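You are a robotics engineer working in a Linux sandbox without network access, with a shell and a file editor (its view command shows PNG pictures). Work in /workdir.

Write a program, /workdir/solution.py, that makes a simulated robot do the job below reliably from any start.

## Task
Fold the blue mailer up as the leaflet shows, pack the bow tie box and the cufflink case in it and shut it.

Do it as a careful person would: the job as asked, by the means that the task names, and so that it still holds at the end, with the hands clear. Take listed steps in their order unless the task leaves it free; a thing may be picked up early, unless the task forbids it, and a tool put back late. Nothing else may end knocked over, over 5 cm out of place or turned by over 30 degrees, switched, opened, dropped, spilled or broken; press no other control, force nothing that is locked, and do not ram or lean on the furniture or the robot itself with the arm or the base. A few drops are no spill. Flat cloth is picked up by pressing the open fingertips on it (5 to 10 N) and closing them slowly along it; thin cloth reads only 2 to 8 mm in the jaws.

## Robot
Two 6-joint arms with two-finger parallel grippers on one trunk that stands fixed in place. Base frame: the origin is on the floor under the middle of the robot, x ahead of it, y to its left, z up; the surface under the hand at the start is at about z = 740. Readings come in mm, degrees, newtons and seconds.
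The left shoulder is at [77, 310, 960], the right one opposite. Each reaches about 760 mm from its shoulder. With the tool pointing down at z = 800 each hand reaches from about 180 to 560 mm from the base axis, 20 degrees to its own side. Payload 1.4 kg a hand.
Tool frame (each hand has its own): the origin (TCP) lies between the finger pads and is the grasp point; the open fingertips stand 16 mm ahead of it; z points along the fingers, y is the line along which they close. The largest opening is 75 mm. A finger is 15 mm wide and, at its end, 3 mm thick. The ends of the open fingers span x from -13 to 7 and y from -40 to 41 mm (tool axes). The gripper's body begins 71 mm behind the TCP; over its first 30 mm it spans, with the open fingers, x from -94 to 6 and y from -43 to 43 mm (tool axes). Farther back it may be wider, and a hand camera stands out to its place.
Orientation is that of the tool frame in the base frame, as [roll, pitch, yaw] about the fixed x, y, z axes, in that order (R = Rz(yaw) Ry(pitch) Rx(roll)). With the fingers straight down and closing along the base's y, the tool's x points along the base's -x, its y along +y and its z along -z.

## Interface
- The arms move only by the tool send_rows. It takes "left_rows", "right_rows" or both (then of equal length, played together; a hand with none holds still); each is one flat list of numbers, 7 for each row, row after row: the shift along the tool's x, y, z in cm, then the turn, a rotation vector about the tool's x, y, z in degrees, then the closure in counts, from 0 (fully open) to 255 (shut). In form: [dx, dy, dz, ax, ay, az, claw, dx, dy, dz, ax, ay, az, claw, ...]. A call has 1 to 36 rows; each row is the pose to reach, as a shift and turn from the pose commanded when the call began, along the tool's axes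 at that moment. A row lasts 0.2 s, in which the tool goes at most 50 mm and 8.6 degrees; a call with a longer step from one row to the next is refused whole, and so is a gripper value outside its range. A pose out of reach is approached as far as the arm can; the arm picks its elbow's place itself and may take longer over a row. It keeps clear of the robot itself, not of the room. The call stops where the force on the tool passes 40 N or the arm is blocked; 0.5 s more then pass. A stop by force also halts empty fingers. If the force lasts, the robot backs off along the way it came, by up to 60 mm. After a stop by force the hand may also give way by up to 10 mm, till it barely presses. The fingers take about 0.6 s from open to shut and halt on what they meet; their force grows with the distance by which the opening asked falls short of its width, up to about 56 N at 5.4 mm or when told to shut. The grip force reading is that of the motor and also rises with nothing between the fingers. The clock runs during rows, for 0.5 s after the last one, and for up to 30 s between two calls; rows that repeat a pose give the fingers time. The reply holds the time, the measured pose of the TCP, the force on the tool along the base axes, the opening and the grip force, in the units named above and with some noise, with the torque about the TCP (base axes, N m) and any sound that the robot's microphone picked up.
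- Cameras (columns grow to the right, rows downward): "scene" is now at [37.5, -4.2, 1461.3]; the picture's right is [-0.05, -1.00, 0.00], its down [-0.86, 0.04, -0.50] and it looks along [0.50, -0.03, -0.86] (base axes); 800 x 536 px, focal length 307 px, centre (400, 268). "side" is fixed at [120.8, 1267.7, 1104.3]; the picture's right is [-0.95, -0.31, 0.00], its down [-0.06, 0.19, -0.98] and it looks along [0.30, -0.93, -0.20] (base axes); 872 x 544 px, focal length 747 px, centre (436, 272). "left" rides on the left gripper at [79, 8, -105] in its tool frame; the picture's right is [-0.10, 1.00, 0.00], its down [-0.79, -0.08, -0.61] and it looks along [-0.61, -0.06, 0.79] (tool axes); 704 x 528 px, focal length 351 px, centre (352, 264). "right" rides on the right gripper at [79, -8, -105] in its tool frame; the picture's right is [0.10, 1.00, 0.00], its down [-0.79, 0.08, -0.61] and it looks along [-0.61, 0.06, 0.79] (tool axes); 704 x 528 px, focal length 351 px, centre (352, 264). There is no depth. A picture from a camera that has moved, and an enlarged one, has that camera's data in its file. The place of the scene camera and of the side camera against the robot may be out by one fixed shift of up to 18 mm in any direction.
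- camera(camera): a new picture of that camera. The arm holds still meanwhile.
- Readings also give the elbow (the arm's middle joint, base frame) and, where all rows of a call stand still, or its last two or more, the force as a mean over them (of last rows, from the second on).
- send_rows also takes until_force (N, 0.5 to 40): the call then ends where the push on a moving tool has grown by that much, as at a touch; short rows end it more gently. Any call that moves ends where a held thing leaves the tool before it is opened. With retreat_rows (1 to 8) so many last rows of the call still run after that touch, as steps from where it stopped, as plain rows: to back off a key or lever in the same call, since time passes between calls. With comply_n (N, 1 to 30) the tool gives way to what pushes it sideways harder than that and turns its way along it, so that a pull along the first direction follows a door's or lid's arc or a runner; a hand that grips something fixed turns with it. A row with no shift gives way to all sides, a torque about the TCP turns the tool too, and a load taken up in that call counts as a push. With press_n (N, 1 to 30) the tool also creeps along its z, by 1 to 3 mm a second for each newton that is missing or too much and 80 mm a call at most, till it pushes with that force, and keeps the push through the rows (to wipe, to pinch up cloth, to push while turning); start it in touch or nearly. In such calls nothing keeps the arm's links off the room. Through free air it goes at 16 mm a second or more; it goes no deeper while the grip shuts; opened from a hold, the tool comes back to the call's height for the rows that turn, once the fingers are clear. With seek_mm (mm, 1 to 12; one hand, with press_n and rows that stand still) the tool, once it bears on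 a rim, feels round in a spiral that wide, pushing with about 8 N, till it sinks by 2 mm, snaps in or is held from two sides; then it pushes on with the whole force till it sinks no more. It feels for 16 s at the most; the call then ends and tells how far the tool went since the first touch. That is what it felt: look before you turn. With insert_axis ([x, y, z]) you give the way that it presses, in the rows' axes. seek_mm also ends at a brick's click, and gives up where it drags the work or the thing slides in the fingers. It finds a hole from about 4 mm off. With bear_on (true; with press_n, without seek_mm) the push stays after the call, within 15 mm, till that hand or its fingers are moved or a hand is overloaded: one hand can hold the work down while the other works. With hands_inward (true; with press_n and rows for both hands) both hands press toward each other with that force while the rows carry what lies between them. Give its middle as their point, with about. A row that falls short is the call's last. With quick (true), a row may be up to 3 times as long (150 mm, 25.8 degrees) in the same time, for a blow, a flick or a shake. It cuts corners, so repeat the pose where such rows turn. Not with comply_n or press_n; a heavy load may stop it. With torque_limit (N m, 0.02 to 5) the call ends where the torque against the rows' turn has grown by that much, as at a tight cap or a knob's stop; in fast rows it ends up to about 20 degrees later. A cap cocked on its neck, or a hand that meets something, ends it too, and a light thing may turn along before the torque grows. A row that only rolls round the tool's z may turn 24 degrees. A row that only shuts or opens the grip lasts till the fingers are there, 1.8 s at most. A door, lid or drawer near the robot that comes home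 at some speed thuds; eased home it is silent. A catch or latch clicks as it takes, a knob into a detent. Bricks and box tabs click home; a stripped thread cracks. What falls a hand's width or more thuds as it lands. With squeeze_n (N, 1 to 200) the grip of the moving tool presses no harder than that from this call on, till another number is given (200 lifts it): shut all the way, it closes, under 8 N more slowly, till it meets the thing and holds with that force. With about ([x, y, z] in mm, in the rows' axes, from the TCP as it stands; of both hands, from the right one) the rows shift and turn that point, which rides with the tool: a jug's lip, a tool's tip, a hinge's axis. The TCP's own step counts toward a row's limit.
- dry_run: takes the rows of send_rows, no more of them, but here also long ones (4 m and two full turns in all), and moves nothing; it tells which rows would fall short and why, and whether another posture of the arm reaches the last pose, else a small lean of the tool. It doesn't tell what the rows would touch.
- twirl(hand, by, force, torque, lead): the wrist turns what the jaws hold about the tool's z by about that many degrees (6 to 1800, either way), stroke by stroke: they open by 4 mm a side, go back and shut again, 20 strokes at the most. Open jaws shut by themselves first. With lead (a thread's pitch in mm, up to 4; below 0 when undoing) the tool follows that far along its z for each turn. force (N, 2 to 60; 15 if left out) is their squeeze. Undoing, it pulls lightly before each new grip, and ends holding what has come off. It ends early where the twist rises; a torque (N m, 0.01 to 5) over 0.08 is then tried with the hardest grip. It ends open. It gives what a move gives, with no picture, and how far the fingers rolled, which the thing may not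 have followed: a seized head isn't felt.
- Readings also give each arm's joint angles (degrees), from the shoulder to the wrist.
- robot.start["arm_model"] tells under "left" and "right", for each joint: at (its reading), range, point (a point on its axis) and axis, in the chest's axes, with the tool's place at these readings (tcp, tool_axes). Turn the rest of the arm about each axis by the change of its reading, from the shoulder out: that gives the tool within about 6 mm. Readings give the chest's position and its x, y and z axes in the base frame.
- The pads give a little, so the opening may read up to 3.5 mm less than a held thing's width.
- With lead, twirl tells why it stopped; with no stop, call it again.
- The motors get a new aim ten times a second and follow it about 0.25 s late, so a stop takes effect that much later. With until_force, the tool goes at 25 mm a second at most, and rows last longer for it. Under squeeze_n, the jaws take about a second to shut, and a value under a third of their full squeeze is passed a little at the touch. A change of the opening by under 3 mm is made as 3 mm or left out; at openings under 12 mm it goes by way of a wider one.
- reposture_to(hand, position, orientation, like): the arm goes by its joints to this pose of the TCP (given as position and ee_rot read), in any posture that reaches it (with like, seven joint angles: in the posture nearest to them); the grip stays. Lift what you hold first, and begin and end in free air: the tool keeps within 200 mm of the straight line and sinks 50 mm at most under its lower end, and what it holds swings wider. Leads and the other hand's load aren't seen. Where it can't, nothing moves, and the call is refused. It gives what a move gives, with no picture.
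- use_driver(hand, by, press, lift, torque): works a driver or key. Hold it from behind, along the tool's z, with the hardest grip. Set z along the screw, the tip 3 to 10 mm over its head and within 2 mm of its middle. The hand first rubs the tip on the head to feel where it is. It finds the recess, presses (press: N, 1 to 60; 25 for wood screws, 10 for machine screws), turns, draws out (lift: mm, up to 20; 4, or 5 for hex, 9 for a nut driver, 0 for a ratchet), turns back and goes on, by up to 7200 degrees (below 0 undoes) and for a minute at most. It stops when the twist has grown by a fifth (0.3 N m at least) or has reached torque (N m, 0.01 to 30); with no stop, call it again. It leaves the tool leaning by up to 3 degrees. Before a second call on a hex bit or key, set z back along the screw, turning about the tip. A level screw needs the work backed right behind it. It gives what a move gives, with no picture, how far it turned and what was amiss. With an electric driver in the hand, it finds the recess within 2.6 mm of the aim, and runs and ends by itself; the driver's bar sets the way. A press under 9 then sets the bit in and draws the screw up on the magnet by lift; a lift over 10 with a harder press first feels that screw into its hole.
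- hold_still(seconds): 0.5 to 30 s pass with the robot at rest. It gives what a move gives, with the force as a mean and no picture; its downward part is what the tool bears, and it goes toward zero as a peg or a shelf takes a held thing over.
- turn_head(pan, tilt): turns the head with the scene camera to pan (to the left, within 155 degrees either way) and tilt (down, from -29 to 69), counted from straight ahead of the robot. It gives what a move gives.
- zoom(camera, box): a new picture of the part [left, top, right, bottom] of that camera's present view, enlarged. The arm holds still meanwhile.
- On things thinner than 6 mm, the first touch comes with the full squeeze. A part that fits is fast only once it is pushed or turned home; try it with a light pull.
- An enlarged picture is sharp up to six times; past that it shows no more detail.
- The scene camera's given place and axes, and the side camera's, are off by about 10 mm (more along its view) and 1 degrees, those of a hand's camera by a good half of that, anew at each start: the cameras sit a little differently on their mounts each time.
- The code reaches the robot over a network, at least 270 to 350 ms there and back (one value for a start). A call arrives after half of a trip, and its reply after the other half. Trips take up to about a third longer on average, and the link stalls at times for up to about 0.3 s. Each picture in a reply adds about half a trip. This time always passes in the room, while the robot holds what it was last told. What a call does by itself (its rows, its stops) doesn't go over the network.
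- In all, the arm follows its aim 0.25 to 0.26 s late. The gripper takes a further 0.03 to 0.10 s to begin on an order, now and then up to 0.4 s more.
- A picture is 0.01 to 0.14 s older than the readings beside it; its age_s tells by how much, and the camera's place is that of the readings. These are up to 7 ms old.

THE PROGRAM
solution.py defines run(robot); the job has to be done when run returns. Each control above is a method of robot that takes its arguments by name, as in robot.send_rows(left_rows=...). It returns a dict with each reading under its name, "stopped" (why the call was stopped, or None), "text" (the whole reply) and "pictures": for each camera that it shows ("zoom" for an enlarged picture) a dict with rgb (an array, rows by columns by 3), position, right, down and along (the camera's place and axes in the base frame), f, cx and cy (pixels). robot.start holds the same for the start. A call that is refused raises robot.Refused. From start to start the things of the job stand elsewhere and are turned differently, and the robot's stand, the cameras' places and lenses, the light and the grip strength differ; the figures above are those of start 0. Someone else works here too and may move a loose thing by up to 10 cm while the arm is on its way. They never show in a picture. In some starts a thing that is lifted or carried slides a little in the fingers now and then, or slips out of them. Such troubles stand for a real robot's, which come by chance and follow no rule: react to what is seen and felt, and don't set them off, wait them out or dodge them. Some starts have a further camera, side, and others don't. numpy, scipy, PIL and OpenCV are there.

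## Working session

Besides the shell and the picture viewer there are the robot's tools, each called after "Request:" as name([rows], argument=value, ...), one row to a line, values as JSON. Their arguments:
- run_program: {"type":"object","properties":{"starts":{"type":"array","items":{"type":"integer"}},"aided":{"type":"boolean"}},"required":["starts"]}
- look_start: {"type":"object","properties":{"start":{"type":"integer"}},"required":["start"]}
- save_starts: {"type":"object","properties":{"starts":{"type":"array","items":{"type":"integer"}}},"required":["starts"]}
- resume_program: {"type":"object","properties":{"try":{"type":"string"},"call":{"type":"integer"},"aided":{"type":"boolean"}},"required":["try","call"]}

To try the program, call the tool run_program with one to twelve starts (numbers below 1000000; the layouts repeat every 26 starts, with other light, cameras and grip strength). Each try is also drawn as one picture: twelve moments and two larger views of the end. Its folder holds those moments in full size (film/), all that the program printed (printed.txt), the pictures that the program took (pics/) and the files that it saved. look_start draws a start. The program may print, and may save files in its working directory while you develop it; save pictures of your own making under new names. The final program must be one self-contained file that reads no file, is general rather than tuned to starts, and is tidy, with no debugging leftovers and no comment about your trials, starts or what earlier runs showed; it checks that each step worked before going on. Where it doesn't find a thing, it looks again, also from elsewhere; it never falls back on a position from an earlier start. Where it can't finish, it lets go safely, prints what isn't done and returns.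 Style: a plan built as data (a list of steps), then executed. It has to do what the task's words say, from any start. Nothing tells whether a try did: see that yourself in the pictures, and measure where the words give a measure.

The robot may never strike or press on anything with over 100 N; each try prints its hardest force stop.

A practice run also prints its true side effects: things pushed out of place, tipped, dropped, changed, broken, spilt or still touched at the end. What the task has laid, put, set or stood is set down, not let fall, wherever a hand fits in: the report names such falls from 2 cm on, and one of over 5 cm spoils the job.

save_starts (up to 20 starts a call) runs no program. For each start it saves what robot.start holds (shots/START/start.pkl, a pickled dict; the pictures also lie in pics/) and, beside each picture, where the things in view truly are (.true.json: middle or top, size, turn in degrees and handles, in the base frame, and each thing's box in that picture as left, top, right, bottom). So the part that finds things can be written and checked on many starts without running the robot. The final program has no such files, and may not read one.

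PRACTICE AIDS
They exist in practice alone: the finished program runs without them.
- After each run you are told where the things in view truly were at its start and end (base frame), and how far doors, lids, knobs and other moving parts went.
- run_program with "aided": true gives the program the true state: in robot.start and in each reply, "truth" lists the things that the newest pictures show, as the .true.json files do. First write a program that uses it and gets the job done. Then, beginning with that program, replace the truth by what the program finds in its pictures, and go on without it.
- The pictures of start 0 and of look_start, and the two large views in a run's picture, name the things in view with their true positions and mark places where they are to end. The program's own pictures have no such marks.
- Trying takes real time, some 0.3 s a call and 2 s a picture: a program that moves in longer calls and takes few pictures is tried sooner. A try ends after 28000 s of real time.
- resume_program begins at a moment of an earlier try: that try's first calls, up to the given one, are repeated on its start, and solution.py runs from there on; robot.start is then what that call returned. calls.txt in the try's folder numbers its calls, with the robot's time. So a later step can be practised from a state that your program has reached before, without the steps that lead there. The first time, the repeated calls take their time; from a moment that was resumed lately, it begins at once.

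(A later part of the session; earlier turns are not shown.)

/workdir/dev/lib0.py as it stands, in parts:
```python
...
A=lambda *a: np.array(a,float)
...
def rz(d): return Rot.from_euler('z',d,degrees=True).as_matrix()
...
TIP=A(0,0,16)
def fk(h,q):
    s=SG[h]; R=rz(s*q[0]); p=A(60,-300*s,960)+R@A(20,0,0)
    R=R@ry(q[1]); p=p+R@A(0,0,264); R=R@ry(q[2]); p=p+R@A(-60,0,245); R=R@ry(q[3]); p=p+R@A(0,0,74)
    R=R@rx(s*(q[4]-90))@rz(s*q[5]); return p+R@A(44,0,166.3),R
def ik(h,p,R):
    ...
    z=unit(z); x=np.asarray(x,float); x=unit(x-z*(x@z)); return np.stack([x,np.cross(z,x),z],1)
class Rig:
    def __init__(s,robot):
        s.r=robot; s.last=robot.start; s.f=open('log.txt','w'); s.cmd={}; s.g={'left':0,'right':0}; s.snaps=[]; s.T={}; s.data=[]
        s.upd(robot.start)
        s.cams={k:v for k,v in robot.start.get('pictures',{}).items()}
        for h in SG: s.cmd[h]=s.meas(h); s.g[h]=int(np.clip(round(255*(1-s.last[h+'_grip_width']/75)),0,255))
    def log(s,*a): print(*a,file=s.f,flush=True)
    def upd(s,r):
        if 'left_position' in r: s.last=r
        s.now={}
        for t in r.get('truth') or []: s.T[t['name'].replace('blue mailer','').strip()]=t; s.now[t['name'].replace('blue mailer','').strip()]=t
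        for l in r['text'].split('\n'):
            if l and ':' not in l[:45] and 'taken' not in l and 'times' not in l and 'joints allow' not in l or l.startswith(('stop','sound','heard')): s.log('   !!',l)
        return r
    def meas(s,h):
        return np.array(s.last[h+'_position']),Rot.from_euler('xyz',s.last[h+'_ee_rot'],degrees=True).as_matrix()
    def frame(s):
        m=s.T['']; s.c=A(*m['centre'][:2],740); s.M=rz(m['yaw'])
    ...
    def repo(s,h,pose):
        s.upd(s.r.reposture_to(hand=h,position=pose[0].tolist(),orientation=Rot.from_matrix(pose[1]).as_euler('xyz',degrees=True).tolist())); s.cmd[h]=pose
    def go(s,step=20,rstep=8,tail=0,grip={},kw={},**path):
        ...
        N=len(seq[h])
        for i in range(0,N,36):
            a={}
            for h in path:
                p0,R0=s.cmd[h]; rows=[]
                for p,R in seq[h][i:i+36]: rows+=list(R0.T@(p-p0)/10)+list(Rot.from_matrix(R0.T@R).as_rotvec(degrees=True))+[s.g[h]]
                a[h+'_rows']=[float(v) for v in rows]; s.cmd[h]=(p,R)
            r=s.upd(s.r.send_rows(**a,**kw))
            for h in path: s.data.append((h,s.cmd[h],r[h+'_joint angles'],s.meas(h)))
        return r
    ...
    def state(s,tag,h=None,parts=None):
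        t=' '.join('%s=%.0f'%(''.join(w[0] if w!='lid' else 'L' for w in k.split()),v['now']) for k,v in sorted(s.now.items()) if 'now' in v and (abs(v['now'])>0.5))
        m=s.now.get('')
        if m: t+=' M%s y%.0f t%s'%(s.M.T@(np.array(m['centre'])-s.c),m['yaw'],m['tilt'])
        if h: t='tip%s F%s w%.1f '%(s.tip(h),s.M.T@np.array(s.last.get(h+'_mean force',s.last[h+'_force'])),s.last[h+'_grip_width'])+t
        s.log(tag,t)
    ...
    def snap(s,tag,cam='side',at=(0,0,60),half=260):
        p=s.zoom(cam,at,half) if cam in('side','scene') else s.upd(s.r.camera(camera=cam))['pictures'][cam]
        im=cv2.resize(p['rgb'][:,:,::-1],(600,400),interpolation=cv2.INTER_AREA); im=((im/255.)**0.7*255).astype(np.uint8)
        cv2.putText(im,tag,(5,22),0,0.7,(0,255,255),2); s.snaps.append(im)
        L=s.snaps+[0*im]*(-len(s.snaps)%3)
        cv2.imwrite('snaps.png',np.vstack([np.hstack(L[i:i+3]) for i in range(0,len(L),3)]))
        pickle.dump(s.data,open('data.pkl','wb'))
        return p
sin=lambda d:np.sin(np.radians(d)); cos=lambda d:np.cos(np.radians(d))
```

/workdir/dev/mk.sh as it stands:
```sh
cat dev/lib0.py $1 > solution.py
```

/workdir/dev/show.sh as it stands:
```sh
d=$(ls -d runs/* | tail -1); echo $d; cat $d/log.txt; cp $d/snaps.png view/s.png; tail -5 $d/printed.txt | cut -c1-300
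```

```bash
cd /workdir; sh dev/show.sh
```

```text
runs/008_start22
hold tip[57.4  2.1  5.1] F[-0.5 -1.1  4.3] w74.9  M[0. 0. 1.] y-89 t0
hold tip[56.5  3.4  1.4] F[  4.4 -12.6  28.6] w74.1  M[0. 0. 1.] y-89 t0
pad30 down tip[-223.    -1.6   19.3] F[ 0.3 -4.5  2.3] w74.9  M[0. 1. 1.] y-89 t0
push tip[-197.8    0.3   18.6] F[-5.3 -5.3  3.4] w74.9  M[0. 1. 1.] y-89 t0
up 2 tip[-197.7    0.3   19. ] F[-4.6 -2.4  0.5] w74.9  M[0. 1. 1.] y-89 t0
up 6 tip[-197.5    0.4   19.2] F[-3.8 -1.9 -0.8] w74.9  M[0. 1. 1.] y-89 t0
up 10 tip[-197.5    0.3   19.6] F[-3.9 -0.8 -1.5] w74.9  M[0. 1. 1.] y-89 t0
up 14 tip[-197.6    0.    20.6] F[-3.7  0.1 -2.6] w74.9  M[0. 1. 1.] y-89 t0
up 20 tip[-197.4    0.3   26. ] F[-3.7  0.5 -2.4] w74.9 liw=1 low=2 lwt=1 M[0. 1. 1.] y-89 t0
up 30 tip[-187.    -3.8   37.6] F[-0.2  0.8 -2.7] w74.9 liw=1 lwt=1 M[0. 1. 1.] y-89 t0
rel tip[-238.    -4.1   50.1] F[ 0.4  1.7 -2.6] w74.9 liw=1 lwt=1 M[0. 1. 1.] y-89 t0
pad5 down tip[-217.7   -1.5    4.8] F[-1.7 -4.3  1.5] w74.9 liw=1 lwt=1 M[0. 0. 1.] y-89 t0
push tip[-190.9    1.     2.2] F[-4.9 -4.   1. ] w74.9 liw=1 lwt=1 M[0. 0. 1.] y-89 t0
up 2 tip[-191.     0.8    2.6] F[-4.  -1.7 -0.4] w74.9 liw=1 lwt=1 M[0. 0. 1.] y-89 t0
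up 6 tip[-191.1    0.9    4.9] F[-3.6 -1.8 -1. ] w74.9 liw=1 low=1 lwt=1 M[0. 0. 1.] y-89 t0
up 10 tip[-191.3    0.5    5.6] F[-3.1 -0.2 -1.7] w74.9 liw=1 low=1 lwt=1 M[0. 1. 1.] y-89 t0
up 14 tip[-191.3    0.2    6.4] F[-2.5  1.  -2.7] w74.9 liw=1 low=1 lwt=1 M[0. 1. 1.] y-89 t0
up 20 tip[-191.    -0.    12.3] F[-2.4  1.6 -2.6] w74.9 liw=1 low=3 lwt=2 M[0. 1. 1.] y-89 t0
up 30 tip[-183.7   -3.3   23.3] F[-0.9  0.1 -2.1] w74.9 liw=1 lwt=1 M[0. 1. 1.] y-89 t0
rel tip[-233.3   -1.6   38. ] F[ 2.3  5.2 -1.3] w74.9 liw=1 lwt=1 M[0. 1. 1.] y-89 t0
pad55 down tip[-233.6   -2.6   31.7] F[ 0.6 -5.4  3.5] w74.9 liw=1 lwt=1 M[0. 0. 1.] y-89 t0
push tip[-211.     8.1   32.2] F[-8.2  2.1  4.7] w74.9 liw=1 lwt=1 M[0. 0. 1.] y-89 t0
up 2 tip[-210.9    7.9   32.6] F[-8.5  3.9  2.2] w74.9 liw=1 lwt=1 M[0. 0. 1.] y-89 t0
up 6 tip[-210.9    7.8   32.7] F[-7.4  4.6  0.8] w74.9 liw=1 lwt=1 M[0. 0. 1.] y-89 t0
up 10 tip[-210.5    7.5   32.8] F[-7.   5.2 -1.5] w74.9 liw=1 lwt=1 M[0. 0. 1.] y-89 t0
up 14 tip[-210.6    7.2   33. ] F[-6.2  5.  -2.7] w74.9 liw=1 lwt=1 M[0. 0. 1.] y-89 t0
up 20 tip[-210.2    7.1   38.1] F[-6.4  4.6 -2.5] w74.9 liw=1 low=2 lwt=1 M[0. 0. 1.] y-89 t0
up 30 tip[-196.3   -0.5   51.5] F[-0.8  3.5 -2.6] w74.9 liw=1 lwt=1 M[0. 0. 1.] y-89 t0
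rel tip[-248.7   -0.9   71.1] F[ 1.9 -3.   1. ] w74.9 liw=1 lwt=1 M[0. 0. 1.] y-89 t0
closed40 down tip[-255.2   -2.     1.7] F[ 0.3 -4.9  2. ] w0.0 liw=1 lwt=1 M[0. 0. 1.] y-89 t0
push tip[-233.5    2.7    0.7] F[-8.7  2.7  4.2] w0.0 liw=1 lwt=1 M[0. 1. 1.] y-89 t0
up 2 tip[-233.6    2.8    1. ] F[-7.7  3.4  1.8] w0.0 liw=1 lwt=1 M[0. 1. 1.] y-89 t0
up 6 tip[-233.7    2.7    1.1] F[-7.2  4.2  0.2] w0.0 liw=1 lwt=1 M[0. 1. 1.] y-89 t0
up 10 tip[-233.7    2.7    1.4] F[-7.3  4.9 -1.2] w0.0 liw=1 lwt=1 M[0. 1. 1.] y-89 t0
up 14 tip[-233.5    2.8    2. ] F[-6.1  5.1 -2.4] w0.0 liw=1 low=1 lwt=1 M[0. 1. 1.] y-89 t0
up 20 tip[-233.3    2.7    7.3] F[-6.   4.1 -2.6] w0.0 liw=1 low=2 lwt=1 M[0. 1. 1.] y-89 t0
up 30 tip[-232.5    2.8   17.9] F[-4.7  4.2 -1.6] w0.0 liw=3 low=5 lwt=4 M[0. 1. 1.] y-89 t0
rel tip[-271.4   -3.6   33.5] F[ 0.6 -1.2 -1.2] w0.0 liw=1 lwt=1 M[0. 1. 1.] y-89 t0
```

View /workdir/view/s.png

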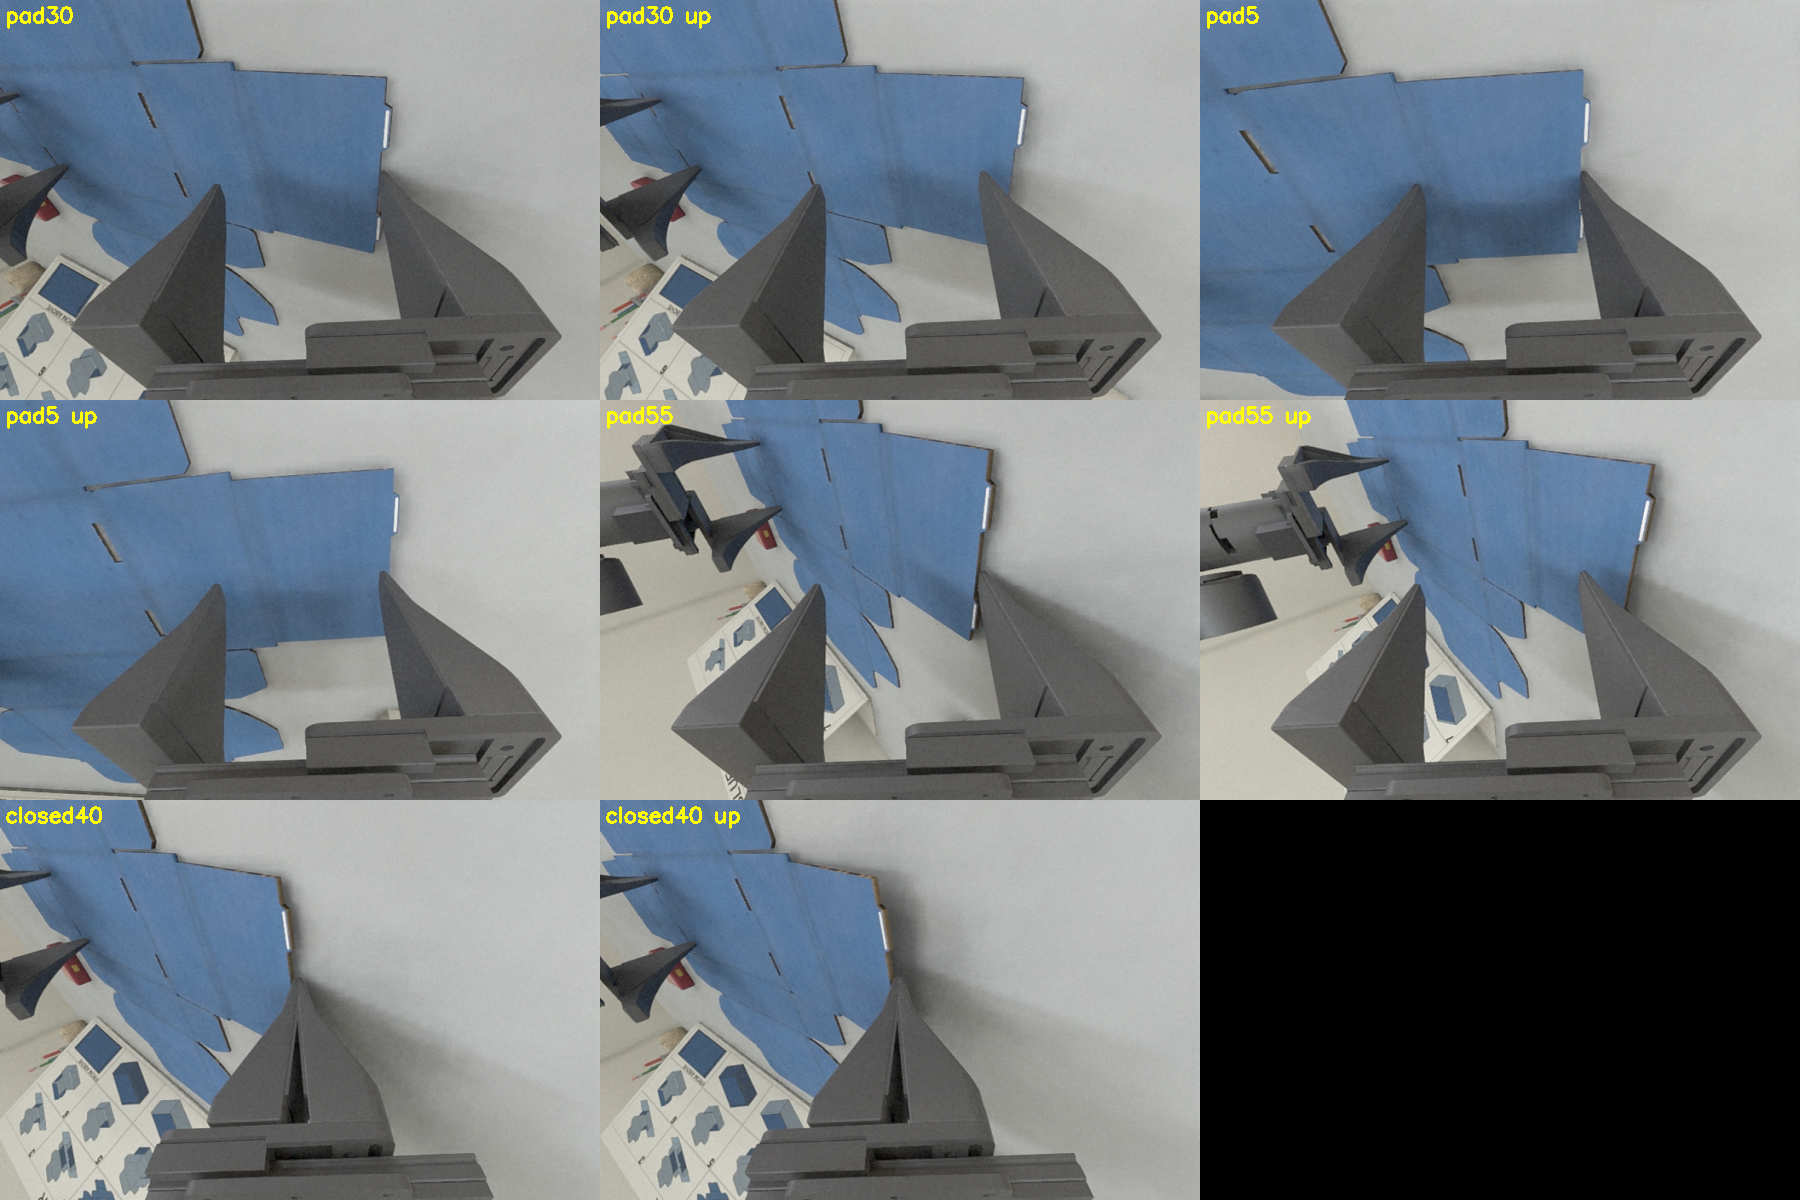

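```bash
cd /workdir
cat > dev/e1.py <<'E'
def run(robot):
    g=Rig(robot); g.frame()
    hz=(-.25,0,-1); hx=(1,0,0)
    g.repo('right',g.P((70,0,80),hz,hx))
    g.go(right=[g.P((70,0,-5),hz,hx),g.P((70,0,-50),hz,hx)],step=15,tail=1); g.state('hold','right')
    t=40
    z=A(sin(t),0,-cos(t)); x=(0,-1,0)
    P=lambda u,zz: g.P(A(u,0,zz),z,x)
    g.repo('left',P(-255,60))
    g.go(left=[P(-255,20),P(-255,-3),P(-236,-3),P(-208,-3)],grip={'left':255},step=8); g.state('push','left')
    g.go(left=[P(-208,10),P(-205,30),P(-200,50)],step=8); g.state('up','left')
    g.go(left=[P(-190,65),P(-175,80)],step=8); g.state('up','left'); g.snap('up','left')
    g.go(left=[P(-160,90)],step=8); g.state('up','left'); g.snap('up','left')
    g.go(left=[P(-270,40)],step=20,tail=2); g.state('rel','left')
    g.go(left=[P(-255,-3),P(-180,2)],step=10); g.state('under','left'); g.snap('under','left')
    for a in (45,70,90,120):
        g.go(left=[P(-98-50*cos(b)-4*sin(b),50*sin(b)) for b in range(20,a+1,5)],step=10); g.state('fold %d'%a,'left')
        g.go(left=[P(-98-50*cos(b)-4*sin(b),50*sin(b)) for b in range(a,0,-15)]+[P(-160,3)],step=15); g.state('rel','left')
    g.upd(robot.hold_still(seconds=5)); g.state('rel5','left')
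    g.snap('end','scene')
E
sh dev/mk.sh dev/e1.py
```

```text
(no output)
```

Request:
run_program(starts=[22], aided=true)

```text
start 22: the program ran to its end; ended at 55 s after 22 calls; force stops 0; side effects: gift mailer is still touched; picture: runs/009_start22/film.png
truly, at the start (base frame, mm): blue mailer middle [433.0, -52.0, 741.0], turned -89.0 degrees; bow tie box middle [623.0, 231.0, 749.0], turned 66.0 degrees; blue mailer inside top [437.0, -52.0, 743.0], turned -89.0 degrees; cufflink case middle [551.0, -270.0, 751.0], turned 177.0 degrees; blue mailer right inner wall middle [435.0, -257.0, 741.0], turned to 0.0 degrees (shut 90.0, open 0.0); blue mailer right wall top middle [434.0, -221.0, 741.0], turned to 0.0 degrees (shut 90.0, open 0.0); blue mailer left inner wall middle [431.0, 153.0, 741.0], turned to 0.0 degrees (shut 90.0, open 0.0); blue mailer right front ear middle [343.0, -174.0, 741.0], turned to -0.0 degrees (shut 90.0, open 0.0); blue mailer right outer wall middle [434.0, -184.0, 741.0], turned to -0.0 degrees (shut 90.0, open 0.0); blue mailer left wall top middle [431.0, 117.0, 741.0], turned to 0.0 degrees (shut 90.0, open 0.0)
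truly, at the end (base frame, mm): blue mailer middle [442.0, -94.0, 741.0], turned -89.0 degrees; bow tie box middle [623.0, 231.0, 749.0], turned 66.0 degrees; blue mailer inside top [446.0, -94.0, 743.0], turned -89.0 degrees; cufflink case middle [551.0, -270.0, 751.0], turned 177.0 degrees; blue mailer left inner wall middle [440.0, 111.0, 743.0], turned to 0.9 degrees (shut 90.0, open 0.0); blue mailer left wall top middle [440.0, 75.0, 742.0], turned to 0.9 degrees (shut 90.0, open 0.0); blue mailer right outer wall middle [443.0, -226.0, 742.0], turned to 0.0 degrees (shut 90.0, open 0.0); blue mailer left outer wall middle [441.0, 38.0, 742.0], turned to 0.0 degrees (shut 90.0, open 0.0); blue mailer back wall middle [535.0, -93.0, 742.0], turned to 0.0 degrees (shut 90.0, open 0.0); blue mailer front wall middle [350.0, -95.0, 742.0], turned to 0.0 degrees (shut 90.0, open 0.0); blue mailer right back ear middle [534.0, -214.0, 742.0], turned to 0.0 degrees (shut 90.0, open 0.0); blue mailer right wall top middle [444.0, -263.0, 742.0], turned to -0.0 degrees (shut 90.0, open 0.0); blue mailer right front ear middle [352.0, -216.0, 742.0], turned to 0.0 degrees (shut 90.0, open 0.0); blue mailer left front ear middle [350.0, 27.0, 742.0], turned to 0.0 degrees (shut 90.0, open 0.0); blue mailer left back ear middle [532.0, 28.0, 742.0], turned to 0.0 degrees (shut 90.0, open 0.0); blue mailer right inner wall middle [444.0, -299.0, 742.0], turned to 0.0 degrees (shut 90.0, open 0.0)
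truly, parts that move: blue mailer right inner wall turns from 90 (shut) to 0 (open) degrees: 0 at the start, 0 to 0 on the way, 0 at the end; blue mailer right wall top turns from 90 (shut) to 0 (open) degrees: 0 at the start, 0 to 0 on the way, -0 at the end; blue mailer left inner wall turns from 90 (shut) to 0 (open) degrees: 0 at the start, 0 to 0.9 on the way, 0.9 at the end; blue mailer right front ear turns from 90 (shut) to 0 (open) degrees: -0 at the start, -0 to -0 on the way, 0 at the end; blue mailer right outer wall turns from 90 (shut) to 0 (open) degrees: -0 at the start, -0 to -0 on the way, 0 at the end; blue mailer left wall top turns from 90 (shut) to 0 (open) degrees: 0 at the start, 0 to 0.9 on the way, 0.9 at the end; blue mailer right back ear turns from 90 (shut) to 0 (open) degrees: 0 at the start, 0 to 0 on the way, 0 at the end; blue mailer back wall turns from 90 (shut) to 0 (open) degrees: -0 at the start, -0 to -0 on the way, 0 at the end
```

```bash
cd /workdir; sh dev/show.sh
```

```text
runs/009_start22
hold tip[66.5  3.6  1.8] F[  3.  -10.1  26.8] w74.1  M[0. 1. 1.] y-90 t0
push tip[-233.2    5.2    0.5] F[-11.1   2.4   6. ] w0.0  M[0. 1. 1.] y-89 t0
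up tip[-203.6   -4.    39.6] F[ 0.5  2.4 -2. ] w0.0  M[1. 1. 1.] y-89 t0
up tip[-178.6   -3.9   70.2] F[-1.5 -0.4 -1.8] w0.0  M[1. 2. 1.] y-89 t0
up tip[-162.8   -3.8   79.9] F[-0.1 -0.3 -2.2] w0.0  M[1. 2. 1.] y-89 t0
rel tip[-270.1   -0.6   41.6] F[ 1.1 -5.3  1.2] w0.0  M[1. 2. 1.] y-89 t0
under tip[-228.7    6.3    0.7] F[-17.8   2.2   9.3] w0.0  M[1. 2. 1.] y-89 t0
fold 45 tip[-199.2   13.9    3.9] F[-14.7   1.2  -1.4] w0.0  M[29.1  7.5  1. ] y-89 t0
rel tip[-201.3   13.8    1.3] F[-10.8  -0.7   6.2] w0.0  M[29.1  7.5  1. ] y-89 t0
fold 70 tip[-123.8   -8.8   31.5] F[ 2.5  0.8 -2.5] w0.0 liw=1 lwt=1 M[42.2  8.3  1. ] y-89 t0
rel tip[-159.7    4.5    8.1] F[ 0.7 -0.4  1.6] w0.0 liw=1 lwt=1 M[42.2  8.3  1. ] y-89 t0
fold 90 tip[-105.2   -6.7   43.1] F[-0.7 -0.7 -2.3] w0.0 liw=1 lwt=1 M[42.2  8.3  1. ] y-89 t0
rel tip[-158.6    3.4    8.3] F[0.7 0.6 1.2] w0.0 liw=1 lwt=1 M[42.2  8.3  1. ] y-89 t0
fold 120 tip[-78.2  -1.8  47.3] F[-1.9 -3.1  0.9] w0.0 liw=1 lwt=1 M[42.2  8.3  1. ] y-89 t0
rel tip[-159.4    4.5    8.7] F[ 1.  -0.8  2.8] w0.0 liw=1 lwt=1 M[42.2  8.3  1. ] y-89 t0
rel5 tip[-159.7    4.3    8.5] F[0.5 0.2 1.6] w0.0 liw=1 lwt=1 M[42.2  8.3  1. ] y-89 t0
```

View /workdir/view/s.png

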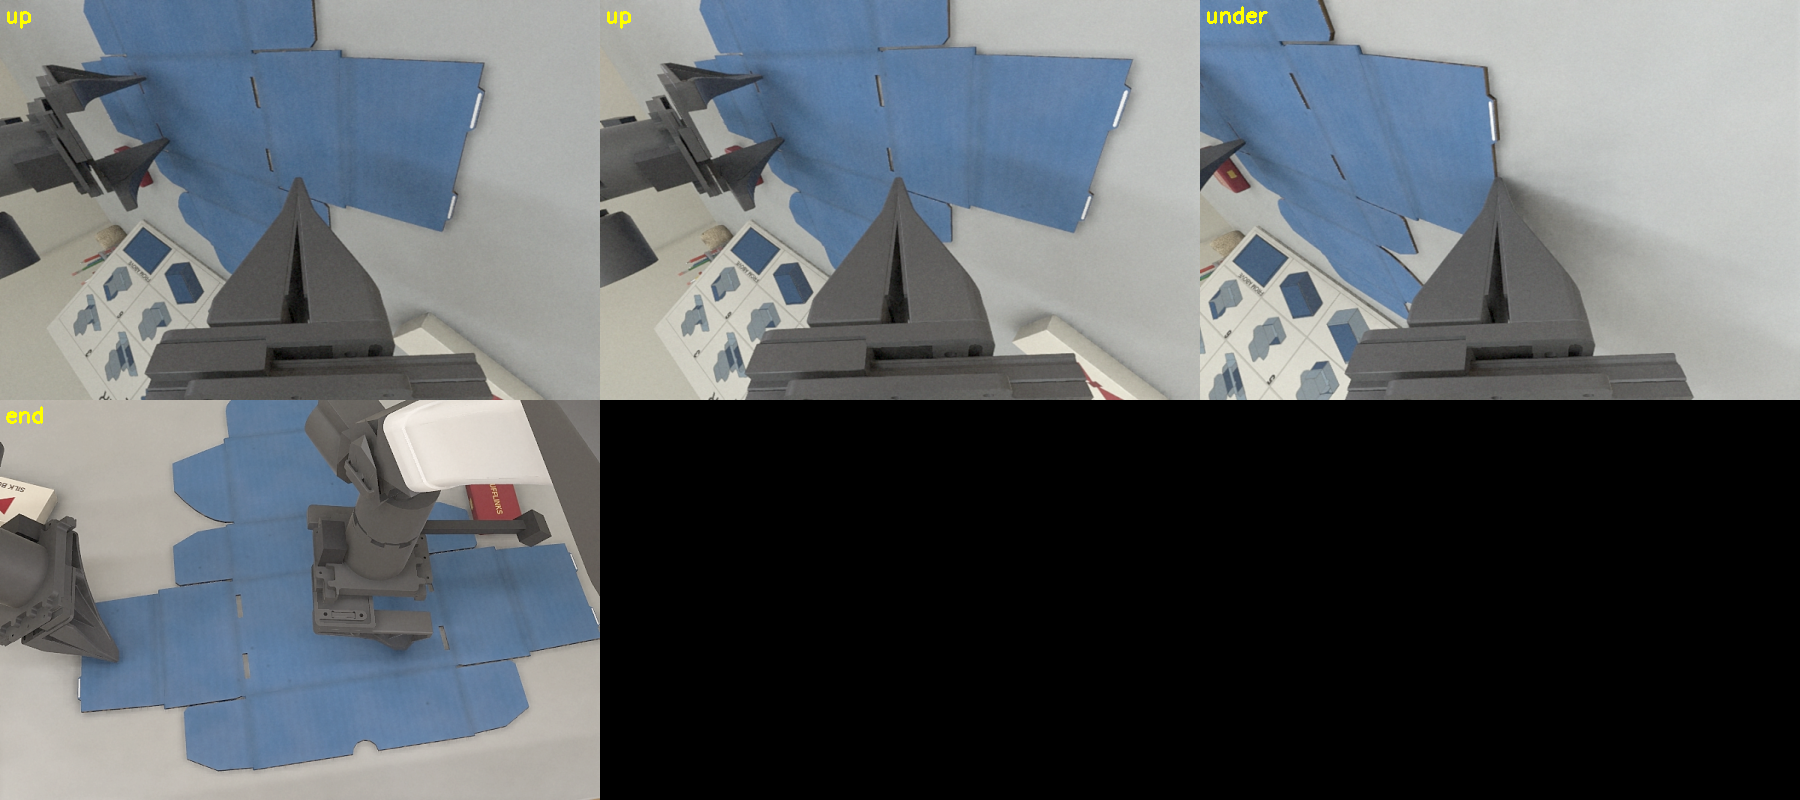

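```bash
cd /workdir; tail -6 runs/008_start22/calls.txt; cat > dev/e1.py <<'E'
def run(robot):
    g=Rig(robot); g.frame()
    t=40
    z=A(sin(t),0,-cos(t)); x=(0,-1,0)
    P=lambda u,zz: g.P(A(u,0,zz),z,x)
    g.cmd['left']=P(-215,30); g.g['left']=255; g.state('start','left')
    for u,zz in ((-212,38),(-208,46),(-204,54),(-198,62),(-190,70),(-180,78)):
        g.go(left=[P(u,zz)],step=4,tail=2); g.state('up','left')
    g.snap('up','left')
E
sh dev/mk.sh dev/e1.py
```

```text
52 96.0 s send_rows
53 97.7 s send_rows
54 99.6 s send_rows
55 101.8 s send_rows
56 102.2 s camera
57 105.0 s send_rows
```

Request:
resume_program(try="008_start22", call=55, aided=true)

```text
start 22: the program ran to its end; ended at 114 s after 7 calls; force stops 0; side effects: gift mailer is still touched; gift mailer left inner is still touched; picture: runs/010_start22/film.png
truly, at the start (base frame, mm): blue mailer middle [433.0, -52.0, 741.0], turned -89.0 degrees; bow tie box middle [623.0, 231.0, 749.0], turned 66.0 degrees; blue mailer inside top [437.0, -52.0, 743.0], turned -89.0 degrees; cufflink case middle [551.0, -270.0, 751.0], turned 177.0 degrees; blue mailer right inner wall middle [435.0, -257.0, 741.0], turned to 0.0 degrees (shut 90.0, open 0.0); blue mailer right wall top middle [434.0, -221.0, 741.0], turned to 0.0 degrees (shut 90.0, open 0.0); blue mailer left inner wall middle [431.0, 153.0, 741.0], turned to 0.0 degrees (shut 90.0, open 0.0); blue mailer right front ear middle [343.0, -174.0, 741.0], turned to -0.0 degrees (shut 90.0, open 0.0); blue mailer right outer wall middle [434.0, -184.0, 741.0], turned to -0.0 degrees (shut 90.0, open 0.0); blue mailer left wall top middle [431.0, 117.0, 741.0], turned to 0.0 degrees (shut 90.0, open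 0.0)
truly, at the end (base frame, mm): blue mailer middle [436.0, -52.0, 741.0], turned -89.0 degrees; bow tie box middle [623.0, 231.0, 749.0], turned 66.0 degrees; blue mailer inside top [440.0, -52.0, 743.0], turned -89.0 degrees; cufflink case middle [551.0, -270.0, 751.0], turned 177.0 degrees; blue mailer left inner wall middle [432.0, 132.0, 788.0], turned to 13.3 degrees (shut 90.0, open 0.0); blue mailer right outer wall middle [438.0, -184.0, 742.0], turned to 0.0 degrees (shut 90.0, open 0.0); blue mailer left wall top middle [433.0, 114.0, 757.0], turned to 36.8 degrees (shut 90.0, open 0.0); blue mailer left outer wall middle [433.0, 79.0, 748.0], turned to 11.1 degrees (shut 90.0, open 0.0); blue mailer right wall top middle [439.0, -221.0, 742.0], turned to -0.0 degrees (shut 90.0, open 0.0); blue mailer right front ear middle [347.0, -175.0, 742.0], turned to -0.0 degrees (shut 90.0, open 0.0); blue mailer right back ear middle [529.0, -172.0, 742.0], turned to 0.0 degrees (shut 90.0, open 0.0); blue mailer front wall middle [344.0, -54.0, 742.0], turned to 0.0 degrees (shut 90.0, open 0.0); blue mailer back wall middle [529.0, -50.0, 741.0], turned to 0.0 degrees (shut 90.0, open 0.0); blue mailer right inner wall middle [440.0, -257.0, 742.0], turned to -0.0 degrees (shut 90.0, open 0.0); blue mailer left front ear middle [343.0, 67.0, 742.0], turned to 0.0 degrees (shut 90.0, open 0.0); blue mailer left back ear middle [525.0, 71.0, 742.0], turned to 0.0 degrees (shut 90.0, open 0.0)
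truly, parts that move: blue mailer right inner wall turns from 90 (shut) to 0 (open) degrees: 0 at the start, 0 to 0 on the way, -0 at the end; blue mailer right wall top turns from 90 (shut) to 0 (open) degrees: 0 at the start, 0 to 0 on the way, -0 at the end; blue mailer left inner wall turns from 90 (shut) to 0 (open) degrees: 0 at the start, 0 to 14.7 on the way, 13.3 at the end; blue mailer right front ear turns from 90 (shut) to 0 (open) degrees: -0 at the start, -0 to -0 on the way, -0 at the end; blue mailer right outer wall turns from 90 (shut) to 0 (open) degrees: -0 at the start, -0 to -0 on the way, 0 at the end; blue mailer left wall top turns from 90 (shut) to 0 (open) degrees: 0 at the start, 0 to 36.8 on the way, 36.8 at the end; blue mailer right back ear turns from 90 (shut) to 0 (open) degrees: 0 at the start, 0 to 0 on the way, 0 at the end; blue mailer back wall turns from 90 (shut) to 0 (open) degrees: -0 at the start, -0 to -0 on the way, 0 at the end
```

```bash
cd /workdir; sh dev/show.sh
```

```text
runs/010_start22
start tip[-232.4    1.8   18. ] F[-5.   4.2 -1.9] w0.0 liw=3 low=5 lwt=4 M[0. 0. 1.] y-89 t0
up tip[-230.5    1.8   26.1] F[-5.2  2.8 -2.3] w0.0 liw=6 low=5 lwt=7 M[0. 0. 1.] y-89 t0
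up tip[-227.4    1.7   34.1] F[-5.6  1.1 -2. ] w0.0 liw=10 low=5 lwt=10 M[0. 0. 1.] y-89 t0
up tip[-223.3    1.6   42.4] F[-5.8  0.3 -1.1] w0.0 liw=13 low=6 lwt=13 M[0. 0. 1.] y-89 t0
up tip[-216.4    1.4   51.4] F[-5.   0.3 -1.2] w0.0 liw=15 low=6 lwt=21 M[0. 0. 1.] y-89 t0
up tip[-204.1   -0.3   58.6] F[-3.3  0.8 -1.5] w0.0 liw=14 low=9 lwt=29 M[0. 0. 1.] y-89 t0
up tip[-192.5   -1.3   65.8] F[-2.3  0.6 -2. ] w0.0 liw=13 low=11 lwt=37 M[0. 0. 1.] y-89 t0
```

```bash
cd /workdir; tail -3 runs/010_start22/calls.txt; cat > dev/e1.py <<'E'
def run(robot):
    g=Rig(robot); g.frame()
    t=40
    z=A(sin(t),0,-cos(t)); x=(0,-1,0)
    P=lambda u,zz: g.P(A(u,0,zz),z,x)
    g.cmd['left']=P(-215,30); g.g['left']=255; g.state('start','left')
    g.go(left=[P(u,zz) for u,zz in ((-212,38),(-208,46),(-204,54),(-198,62),(-190,70),(-180,78))],step=4,tail=2); g.state('up','left')
    g.go(left=[P(-240,50)],step=8,tail=2); g.state('rel','left')
    g.upd(robot.hold_still(seconds=3)); g.state('rel3','left')
    g.go(left=[P(-240,12),P(-190,8)],step=10); g.state('under','left'); g.snap('under','left')
    for a in (45,70,90,120):
        g.go(left=[P(-98-55*cos(b)-4*sin(b),55*sin(b)) for b in range(a-35,a+1,7)],step=10,tail=1); g.state('fold %d'%a,'left')
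        g.go(left=[P(-98-55*cos(b)-4*sin(b),55*sin(b)) for b in (a-15,a-30,max(a-50,5))],step=15); g.state('rel','left')
    g.upd(robot.hold_still(seconds=10)); g.state('rel10','left')
    g.snap('end','scene')
E
sh dev/mk.sh dev/e1.py
```

```text
60 111.3 s send_rows
61 113.3 s send_rows
62 113.7 s camera
```

Request:
resume_program(try="008_start22", call=55, aided=true)

```text
start 22: the program ran to its end; ended at 148 s after 16 calls; force stops 0; side effects: gift mailer is still touched; gift mailer left inner is still touched; picture: runs/011_start22/film.png
truly, at the start (base frame, mm): blue mailer middle [433.0, -52.0, 741.0], turned -89.0 degrees; bow tie box middle [623.0, 231.0, 749.0], turned 66.0 degrees; blue mailer inside top [437.0, -52.0, 743.0], turned -89.0 degrees; cufflink case middle [551.0, -270.0, 751.0], turned 177.0 degrees; blue mailer right inner wall middle [435.0, -257.0, 741.0], turned to 0.0 degrees (shut 90.0, open 0.0); blue mailer right wall top middle [434.0, -221.0, 741.0], turned to 0.0 degrees (shut 90.0, open 0.0); blue mailer left inner wall middle [431.0, 153.0, 741.0], turned to 0.0 degrees (shut 90.0, open 0.0); blue mailer right front ear middle [343.0, -174.0, 741.0], turned to -0.0 degrees (shut 90.0, open 0.0); blue mailer right outer wall middle [434.0, -184.0, 741.0], turned to -0.0 degrees (shut 90.0, open 0.0); blue mailer left wall top middle [431.0, 117.0, 741.0], turned to 0.0 degrees (shut 90.0, open 0.0)
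truly, at the end (base frame, mm): blue mailer middle [444.0, -87.0, 741.0], turned -90.0 degrees; bow tie box middle [623.0, 231.0, 749.0], turned 66.0 degrees; blue mailer inside top [448.0, -87.0, 743.0], turned -90.0 degrees; cufflink case middle [551.0, -270.0, 751.0], turned 177.0 degrees; blue mailer left wall top middle [444.0, 64.0, 787.0], turned to 19.9 degrees (shut 90.0, open 0.0); blue mailer left inner wall middle [444.0, 81.0, 820.0], turned to 3.5 degrees (shut 90.0, open 0.0); blue mailer left outer wall middle [444.0, 37.0, 763.0], turned to 39.7 degrees (shut 90.0, open 0.0); blue mailer right outer wall middle [443.0, -219.0, 742.0], turned to 0.0 degrees (shut 90.0, open 0.0); blue mailer back wall middle [536.0, -88.0, 742.0], turned to 0.0 degrees (shut 90.0, open 0.0); blue mailer left front ear middle [353.0, 34.0, 742.0], turned to 0.0 degrees (shut 90.0, open 0.0); blue mailer front wall middle [351.0, -87.0, 742.0], turned to 0.0 degrees (shut 90.0, open 0.0); blue mailer right back ear middle [534.0, -209.0, 742.0], turned to 0.0 degrees (shut 90.0, open 0.0); blue mailer right front ear middle [352.0, -208.0, 742.0], turned to 0.0 degrees (shut 90.0, open 0.0); blue mailer right wall top middle [443.0, -256.0, 742.0], turned to -0.0 degrees (shut 90.0, open 0.0); blue mailer left back ear middle [535.0, 34.0, 742.0], turned to 0.1 degrees (shut 90.0, open 0.0); blue mailer right inner wall middle [443.0, -292.0, 742.0], turned to 0.0 degrees (shut 90.0, open 0.0)
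truly, parts that move: blue mailer right inner wall turns from 90 (shut) to 0 (open) degrees: 0 at the start, 0 to 0 on the way, 0 at the end; blue mailer right wall top turns from 90 (shut) to 0 (open) degrees: 0 at the start, 0 to 0 on the way, -0 at the end; blue mailer left inner wall turns from 90 (shut) to 0 (open) degrees: 0 at the start, -2.9 to 14.7 on the way, 3.5 at the end; blue mailer right front ear turns from 90 (shut) to 0 (open) degrees: -0 at the start, -0 to -0 on the way, 0 at the end; blue mailer right outer wall turns from 90 (shut) to 0 (open) degrees: -0 at the start, -0 to -0 on the way, 0 at the end; blue mailer left wall top turns from 90 (shut) to 0 (open) degrees: 0 at the start, 0 to 35.6 on the way, 19.9 at the end; blue mailer right back ear turns from 90 (shut) to 0 (open) degrees: 0 at the start, 0 to 0 on the way, 0 at the end; blue mailer front wall turns from 90 (shut) to 0 (open) degrees: 0 at the start, 0 to 0 on the way, 0 at the end
```

```bash
cd /workdir; sh dev/show.sh
```

```text
runs/011_start22
start tip[-232.4    1.8   18. ] F[-5.   4.2 -1.9] w0.0 liw=3 low=5 lwt=4 M[0. 0. 1.] y-89 t0
up tip[-192.6   -1.4   65.8] F[-2.2 -0.3 -2.3] w0.0 liw=15 low=11 lwt=36 M[0. 0. 1.] y-89 t0
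rel tip[-241.1   -1.1   51.3] F[ 1.5 -5.8  0.8] w0.0 liw=2 lwt=14 M[0. 0. 1.] y-89 t0
rel3 tip[-241.3   -0.7   51.3] F[ 1.1 -4.   1. ] w0.0 liw=2 lwt=14 M[0. 0. 1.] y-89 t0
under tip[-230.4    5.     0.8] F[-13.2  -3.    5.5] w0.0 liw=-3 lwt=6 M[0. 0. 1.] y-89 t0
fold 45 tip[-204.1   10.8    7.2] F[-15.5   1.6   0. ] w0.0 liw=-2 lwt=8 M[23.1  5.6  1. ] y-89 t0
rel tip[-205.6   10.9    0.9] F[-12.9  -2.6   9.4] w0.0 liw=-3 lwt=6 M[23.1  5.6  1. ] y-89 t0
fold 70 tip[-185.1   16.5   29.8] F[-16.8   0.7   3.3] w0.0 liw=6 lwt=20 M[35.1  7.4  1. ] y-90 t0
rel tip[-192.4   16.5   12.4] F[-10.    0.6   4. ] w0.0 liw=1 lwt=11 M[35.1  7.4  1. ] y-90 t0
fold 90 tip[-117.9    1.    50.7] F[-3.8 -4.5  1.3] w0.0 liw=7 low=34 lwt=31 M[35.1  6.4  1. ] y-90 t0
rel tip[-143.     2.1   40. ] F[0.5 2.1 1.2] w0.0 liw=6 low=25 lwt=27 M[35.1  6.4  1. ] y-90 t0
fold 120 tip[-82.8  -2.5  49.3] F[-3.2 -3.8  2. ] w0.0 liw=3 low=62 lwt=18 M[35.1  7.4  1. ] y-90 t0
rel tip[-121.5   -0.5   43.6] F[-0.3  3.1 -1.1] w0.0 liw=4 low=40 lwt=20 M[35.1  7.4  1. ] y-90 t0
rel10 tip[-121.9   -0.5   44. ] F[ 1.1  3.8 -1.9] w0.0 liw=4 low=40 lwt=20 M[35.1  7.4  1. ] y-90 t0
```

View /workdir/view/s.png

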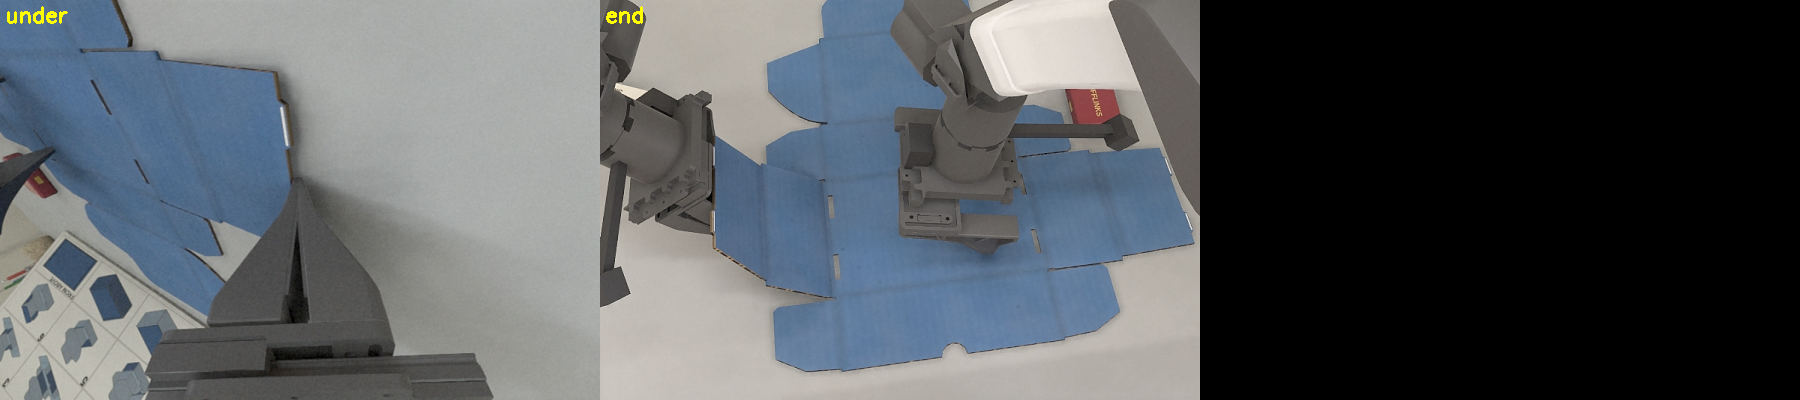

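```bash
cd /workdir
cat > /tmp/fit.py <<'E'
exec(open('dev/lib0.py').read())
np.set_printoptions(precision=2)
def jac(h,q):
    p0,R0=fk(h,q); J=np.zeros((6,6))
    for i in range(6):
        d=q.copy(); d[i]+=.01; p,R=fk(h,d); J[:3,i]=(p-p0)/1000/np.radians(.01); J[3:,i]=Rot.from_matrix(R@R0.T).as_rotvec()/np.radians(.01)
    return J
D=pickle.load(open('runs/008_start22/data.pkl','rb'))
for i,(h,c,q,m) in enumerate(D):
    q=np.delete(np.array(q),2); qc=ik(h,*c)
    if i<2 or i%3==0: print(h,qc.round(0),(qc-q).round(2),'fkerr',np.abs(fk(h,q)[0]-m[0]).max().round(1))
h,c,q,m=D[1]; q=np.delete(np.array(q),2); dq=np.radians(ik(h,*c)-q)
F=rz(-89)@A(4.4,-12.6,28.6); print(-jac(h,q)[:3].T@F, dq)
J=jac(h,q)
for K in ([80,80,80,10,10,10],[80,80,80,40,10,10],[80,80,80,40,40,15],[80,80,80,20,20,20]):
    print(K,rz(89)@np.linalg.solve(J.T,-np.array(K)*dq)[:3])
E
python3 /tmp/fit.py
```

```text
right [ 26.  45.  95.  34.  77. -64.] [-0.3   1.38  0.17 -0.59 -0.25 -0.62] fkerr 0.3
right [ 26.  52.  96.  26.  77. -64.] [-0.5   7.58  1.35 -8.07 -0.75 -1.42] fkerr 0.2
left [ 5. 44. 97. 36. 60.  7.] [-0.28  0.76  0.4  -0.44 -0.51  0.28] fkerr 0.7
left [11. 46. 95. 33. 61. 13.] [ 1.36  0.45 -0.49 -0.81 -1.92  1.  ] fkerr 0.2
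left [11. 44. 95. 35. 61. 13.] [ 1.26 -0.91 -0.69  0.64 -2.02  1.  ] fkerr 0.1
left [ 3. 41. 94. 43. 60.  5.] [-0.25 -1.06 -0.3   0.27 -0.71 -0.31] fkerr 0.1
left [16. 49. 89. 41. 85. 17.] [-0.02  0.76 -0.39 -0.42  0.22  0.24] fkerr 0.4
left [21. 50. 84. 45. 85. 22.] [ 0.93 -0.34 -0.39 -0.13 -1.74  0.9 ] fkerr 0.2
left [21. 48. 83. 47. 85. 22.] [ 0.83 -1.09 -0.66  0.69 -1.84  0.9 ] fkerr 0.1
left [-4. 51. 92. 41. 35. -6.] [-0.17  0.82  0.1  -0.32 -0.56 -0.27] fkerr 0.1
left [-4. 54. 92. 39. 35. -6.] [-0.07  1.04 -0.68 -0.56 -0.56 -0.17] fkerr 0.3
left [ 1. 51. 96. 30. 35.  4.] [ 2.27 -0.35  0.65 -0.61 -1.54  0.39] fkerr 0.4
left [ 1. 49. 96. 32. 35.  4.] [ 1.87 -1.09  0.42  0.77 -2.54  0.39] fkerr 0.3
left [-3. 50. 94. 38. 50. -2.] [ 0.2   0.49  0.68 -0.68  0.53  0.62] fkerr 0.4
left [ 3. 52. 96. 30. 50.  5.] [ 2.45  0.34  0.82 -2.62 -0.7   1.46] fkerr 0.2
left [ 3. 50. 96. 32. 50.  5.] [ 1.75 -0.88  0.65 -0.83 -2.5   1.36] fkerr 0.4
left [ 3. 47. 96. 35. 50.  5.] [ 1.45 -0.91  0.22  0.23 -3.    1.36] fkerr 0.4
[-0.61  8.79  1.   -2.98  0.15 -0.53] [-0.01  0.13  0.02 -0.14 -0.01 -0.02]
[80, 80, 80, 10, 10, 10] [  5.97 -17.1   28.63]
[80, 80, 80, 40, 10, 10] [ 3.06 -5.23 40.7 ]
[80, 80, 80, 40, 40, 15] [ 2.69 -5.41 40.7 ]
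[80, 80, 80, 20, 20, 20] [  4.43 -13.42  32.66]
```

```bash
cd /workdir; python3 - <<'E'
s=open('dev/lib0.py').read()
s=s.replace("s.data.append((h,s.cmd[h],r[h+'_joint angles'],s.meas(h)))","s.data.append((h,s.cmd[h],r[h+'_joint angles'],s.meas(h),r.get(h+'_mean force',r[h+'_force']),r[h+'_wrist_torque'],tail))")
s=s.replace("class Rig:",'''KP=A(80,80,80,20,20,20)
def jac(h,q):
    p0,R0=fk(h,q); J=np.zeros((6,6))
    for i in range(6):
        d=q.copy(); d[i]+=.01; p,R=fk(h,d); J[:3,i]=(p+R@TIP-p0-R0@TIP)/1000/np.radians(.01); J[3:,i]=Rot.from_matrix(R@R0.T).as_rotvec()/np.radians(.01)
    return J
class Rig:
    def F(s,h,pose,f):
        q=ik(h,*pose); return fk(h,q+np.degrees(jac(h,q)[:3].T@(s.M@np.asarray(f,float))/KP))''')
open('dev/lib0.py','w').write(s)
E
cat > dev/e1.py <<'E'
def run(robot):
    g=Rig(robot); g.frame()
    hz=(0,-.25,-1); hx=(-.3,1,0)
    g.repo('left',g.P((0,75,80),hz,hx))
    H=g.P((0,75,2),hz,hx)
    g.go(left=[H,g.F('left',H,(0,0,-28))],step=15,tail=3); g.state('hold','left')
    first=True
    for name,t,grip,x,f in (('c10',10,255,(-1,0,0),8),('c25',25,255,(-1,0,0),8),('p5',5,0,(-1,0,0),8),('p20',20,0,(-1,0,0),8),('p35',35,0,(-1,0,0),8),('x0',0,255,(-.3,-1,0),8),('k20',20,255,(-1,-1,0),8),('c40',40,255,(-1,0,0),8)):
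        g.frame(); u=-35
        z=A(0,sin(t),-cos(t)); off=A(0,cos(t),sin(t))*(37.5 if grip==0 else 0)
        P=lambda v,zz: g.P(A(u,v,zz)+off,z,x)
        if first: g.repo('right',P(-145,50)); first=False
        g.go(right=[P(-145,25)],grip={'right':grip},step=30,tail=1)
        g.go(right=[P(-145,5),g.F('right',P(-140,1),(0,0,-2)),g.F('right',P(-126,1),(0,3,-3)),g.F('right',P(-126,1),(0,f+2,-1.5))],step=8,tail=2); g.state(name+' push','right')
        g.go(right=[g.F('right',P(-59-67*cos(a),1+67*sin(a)),(0,(f+2)*cos(a),3-f*sin(a))) for a in (0,4,8,12)],step=4,tail=2); g.state('   up','right')
        g.snap(name,'right')
        g.go(right=[P(-145,25)],step=15,tail=1)
E
sh dev/mk.sh dev/e1.py
```

```text
(no output)
```

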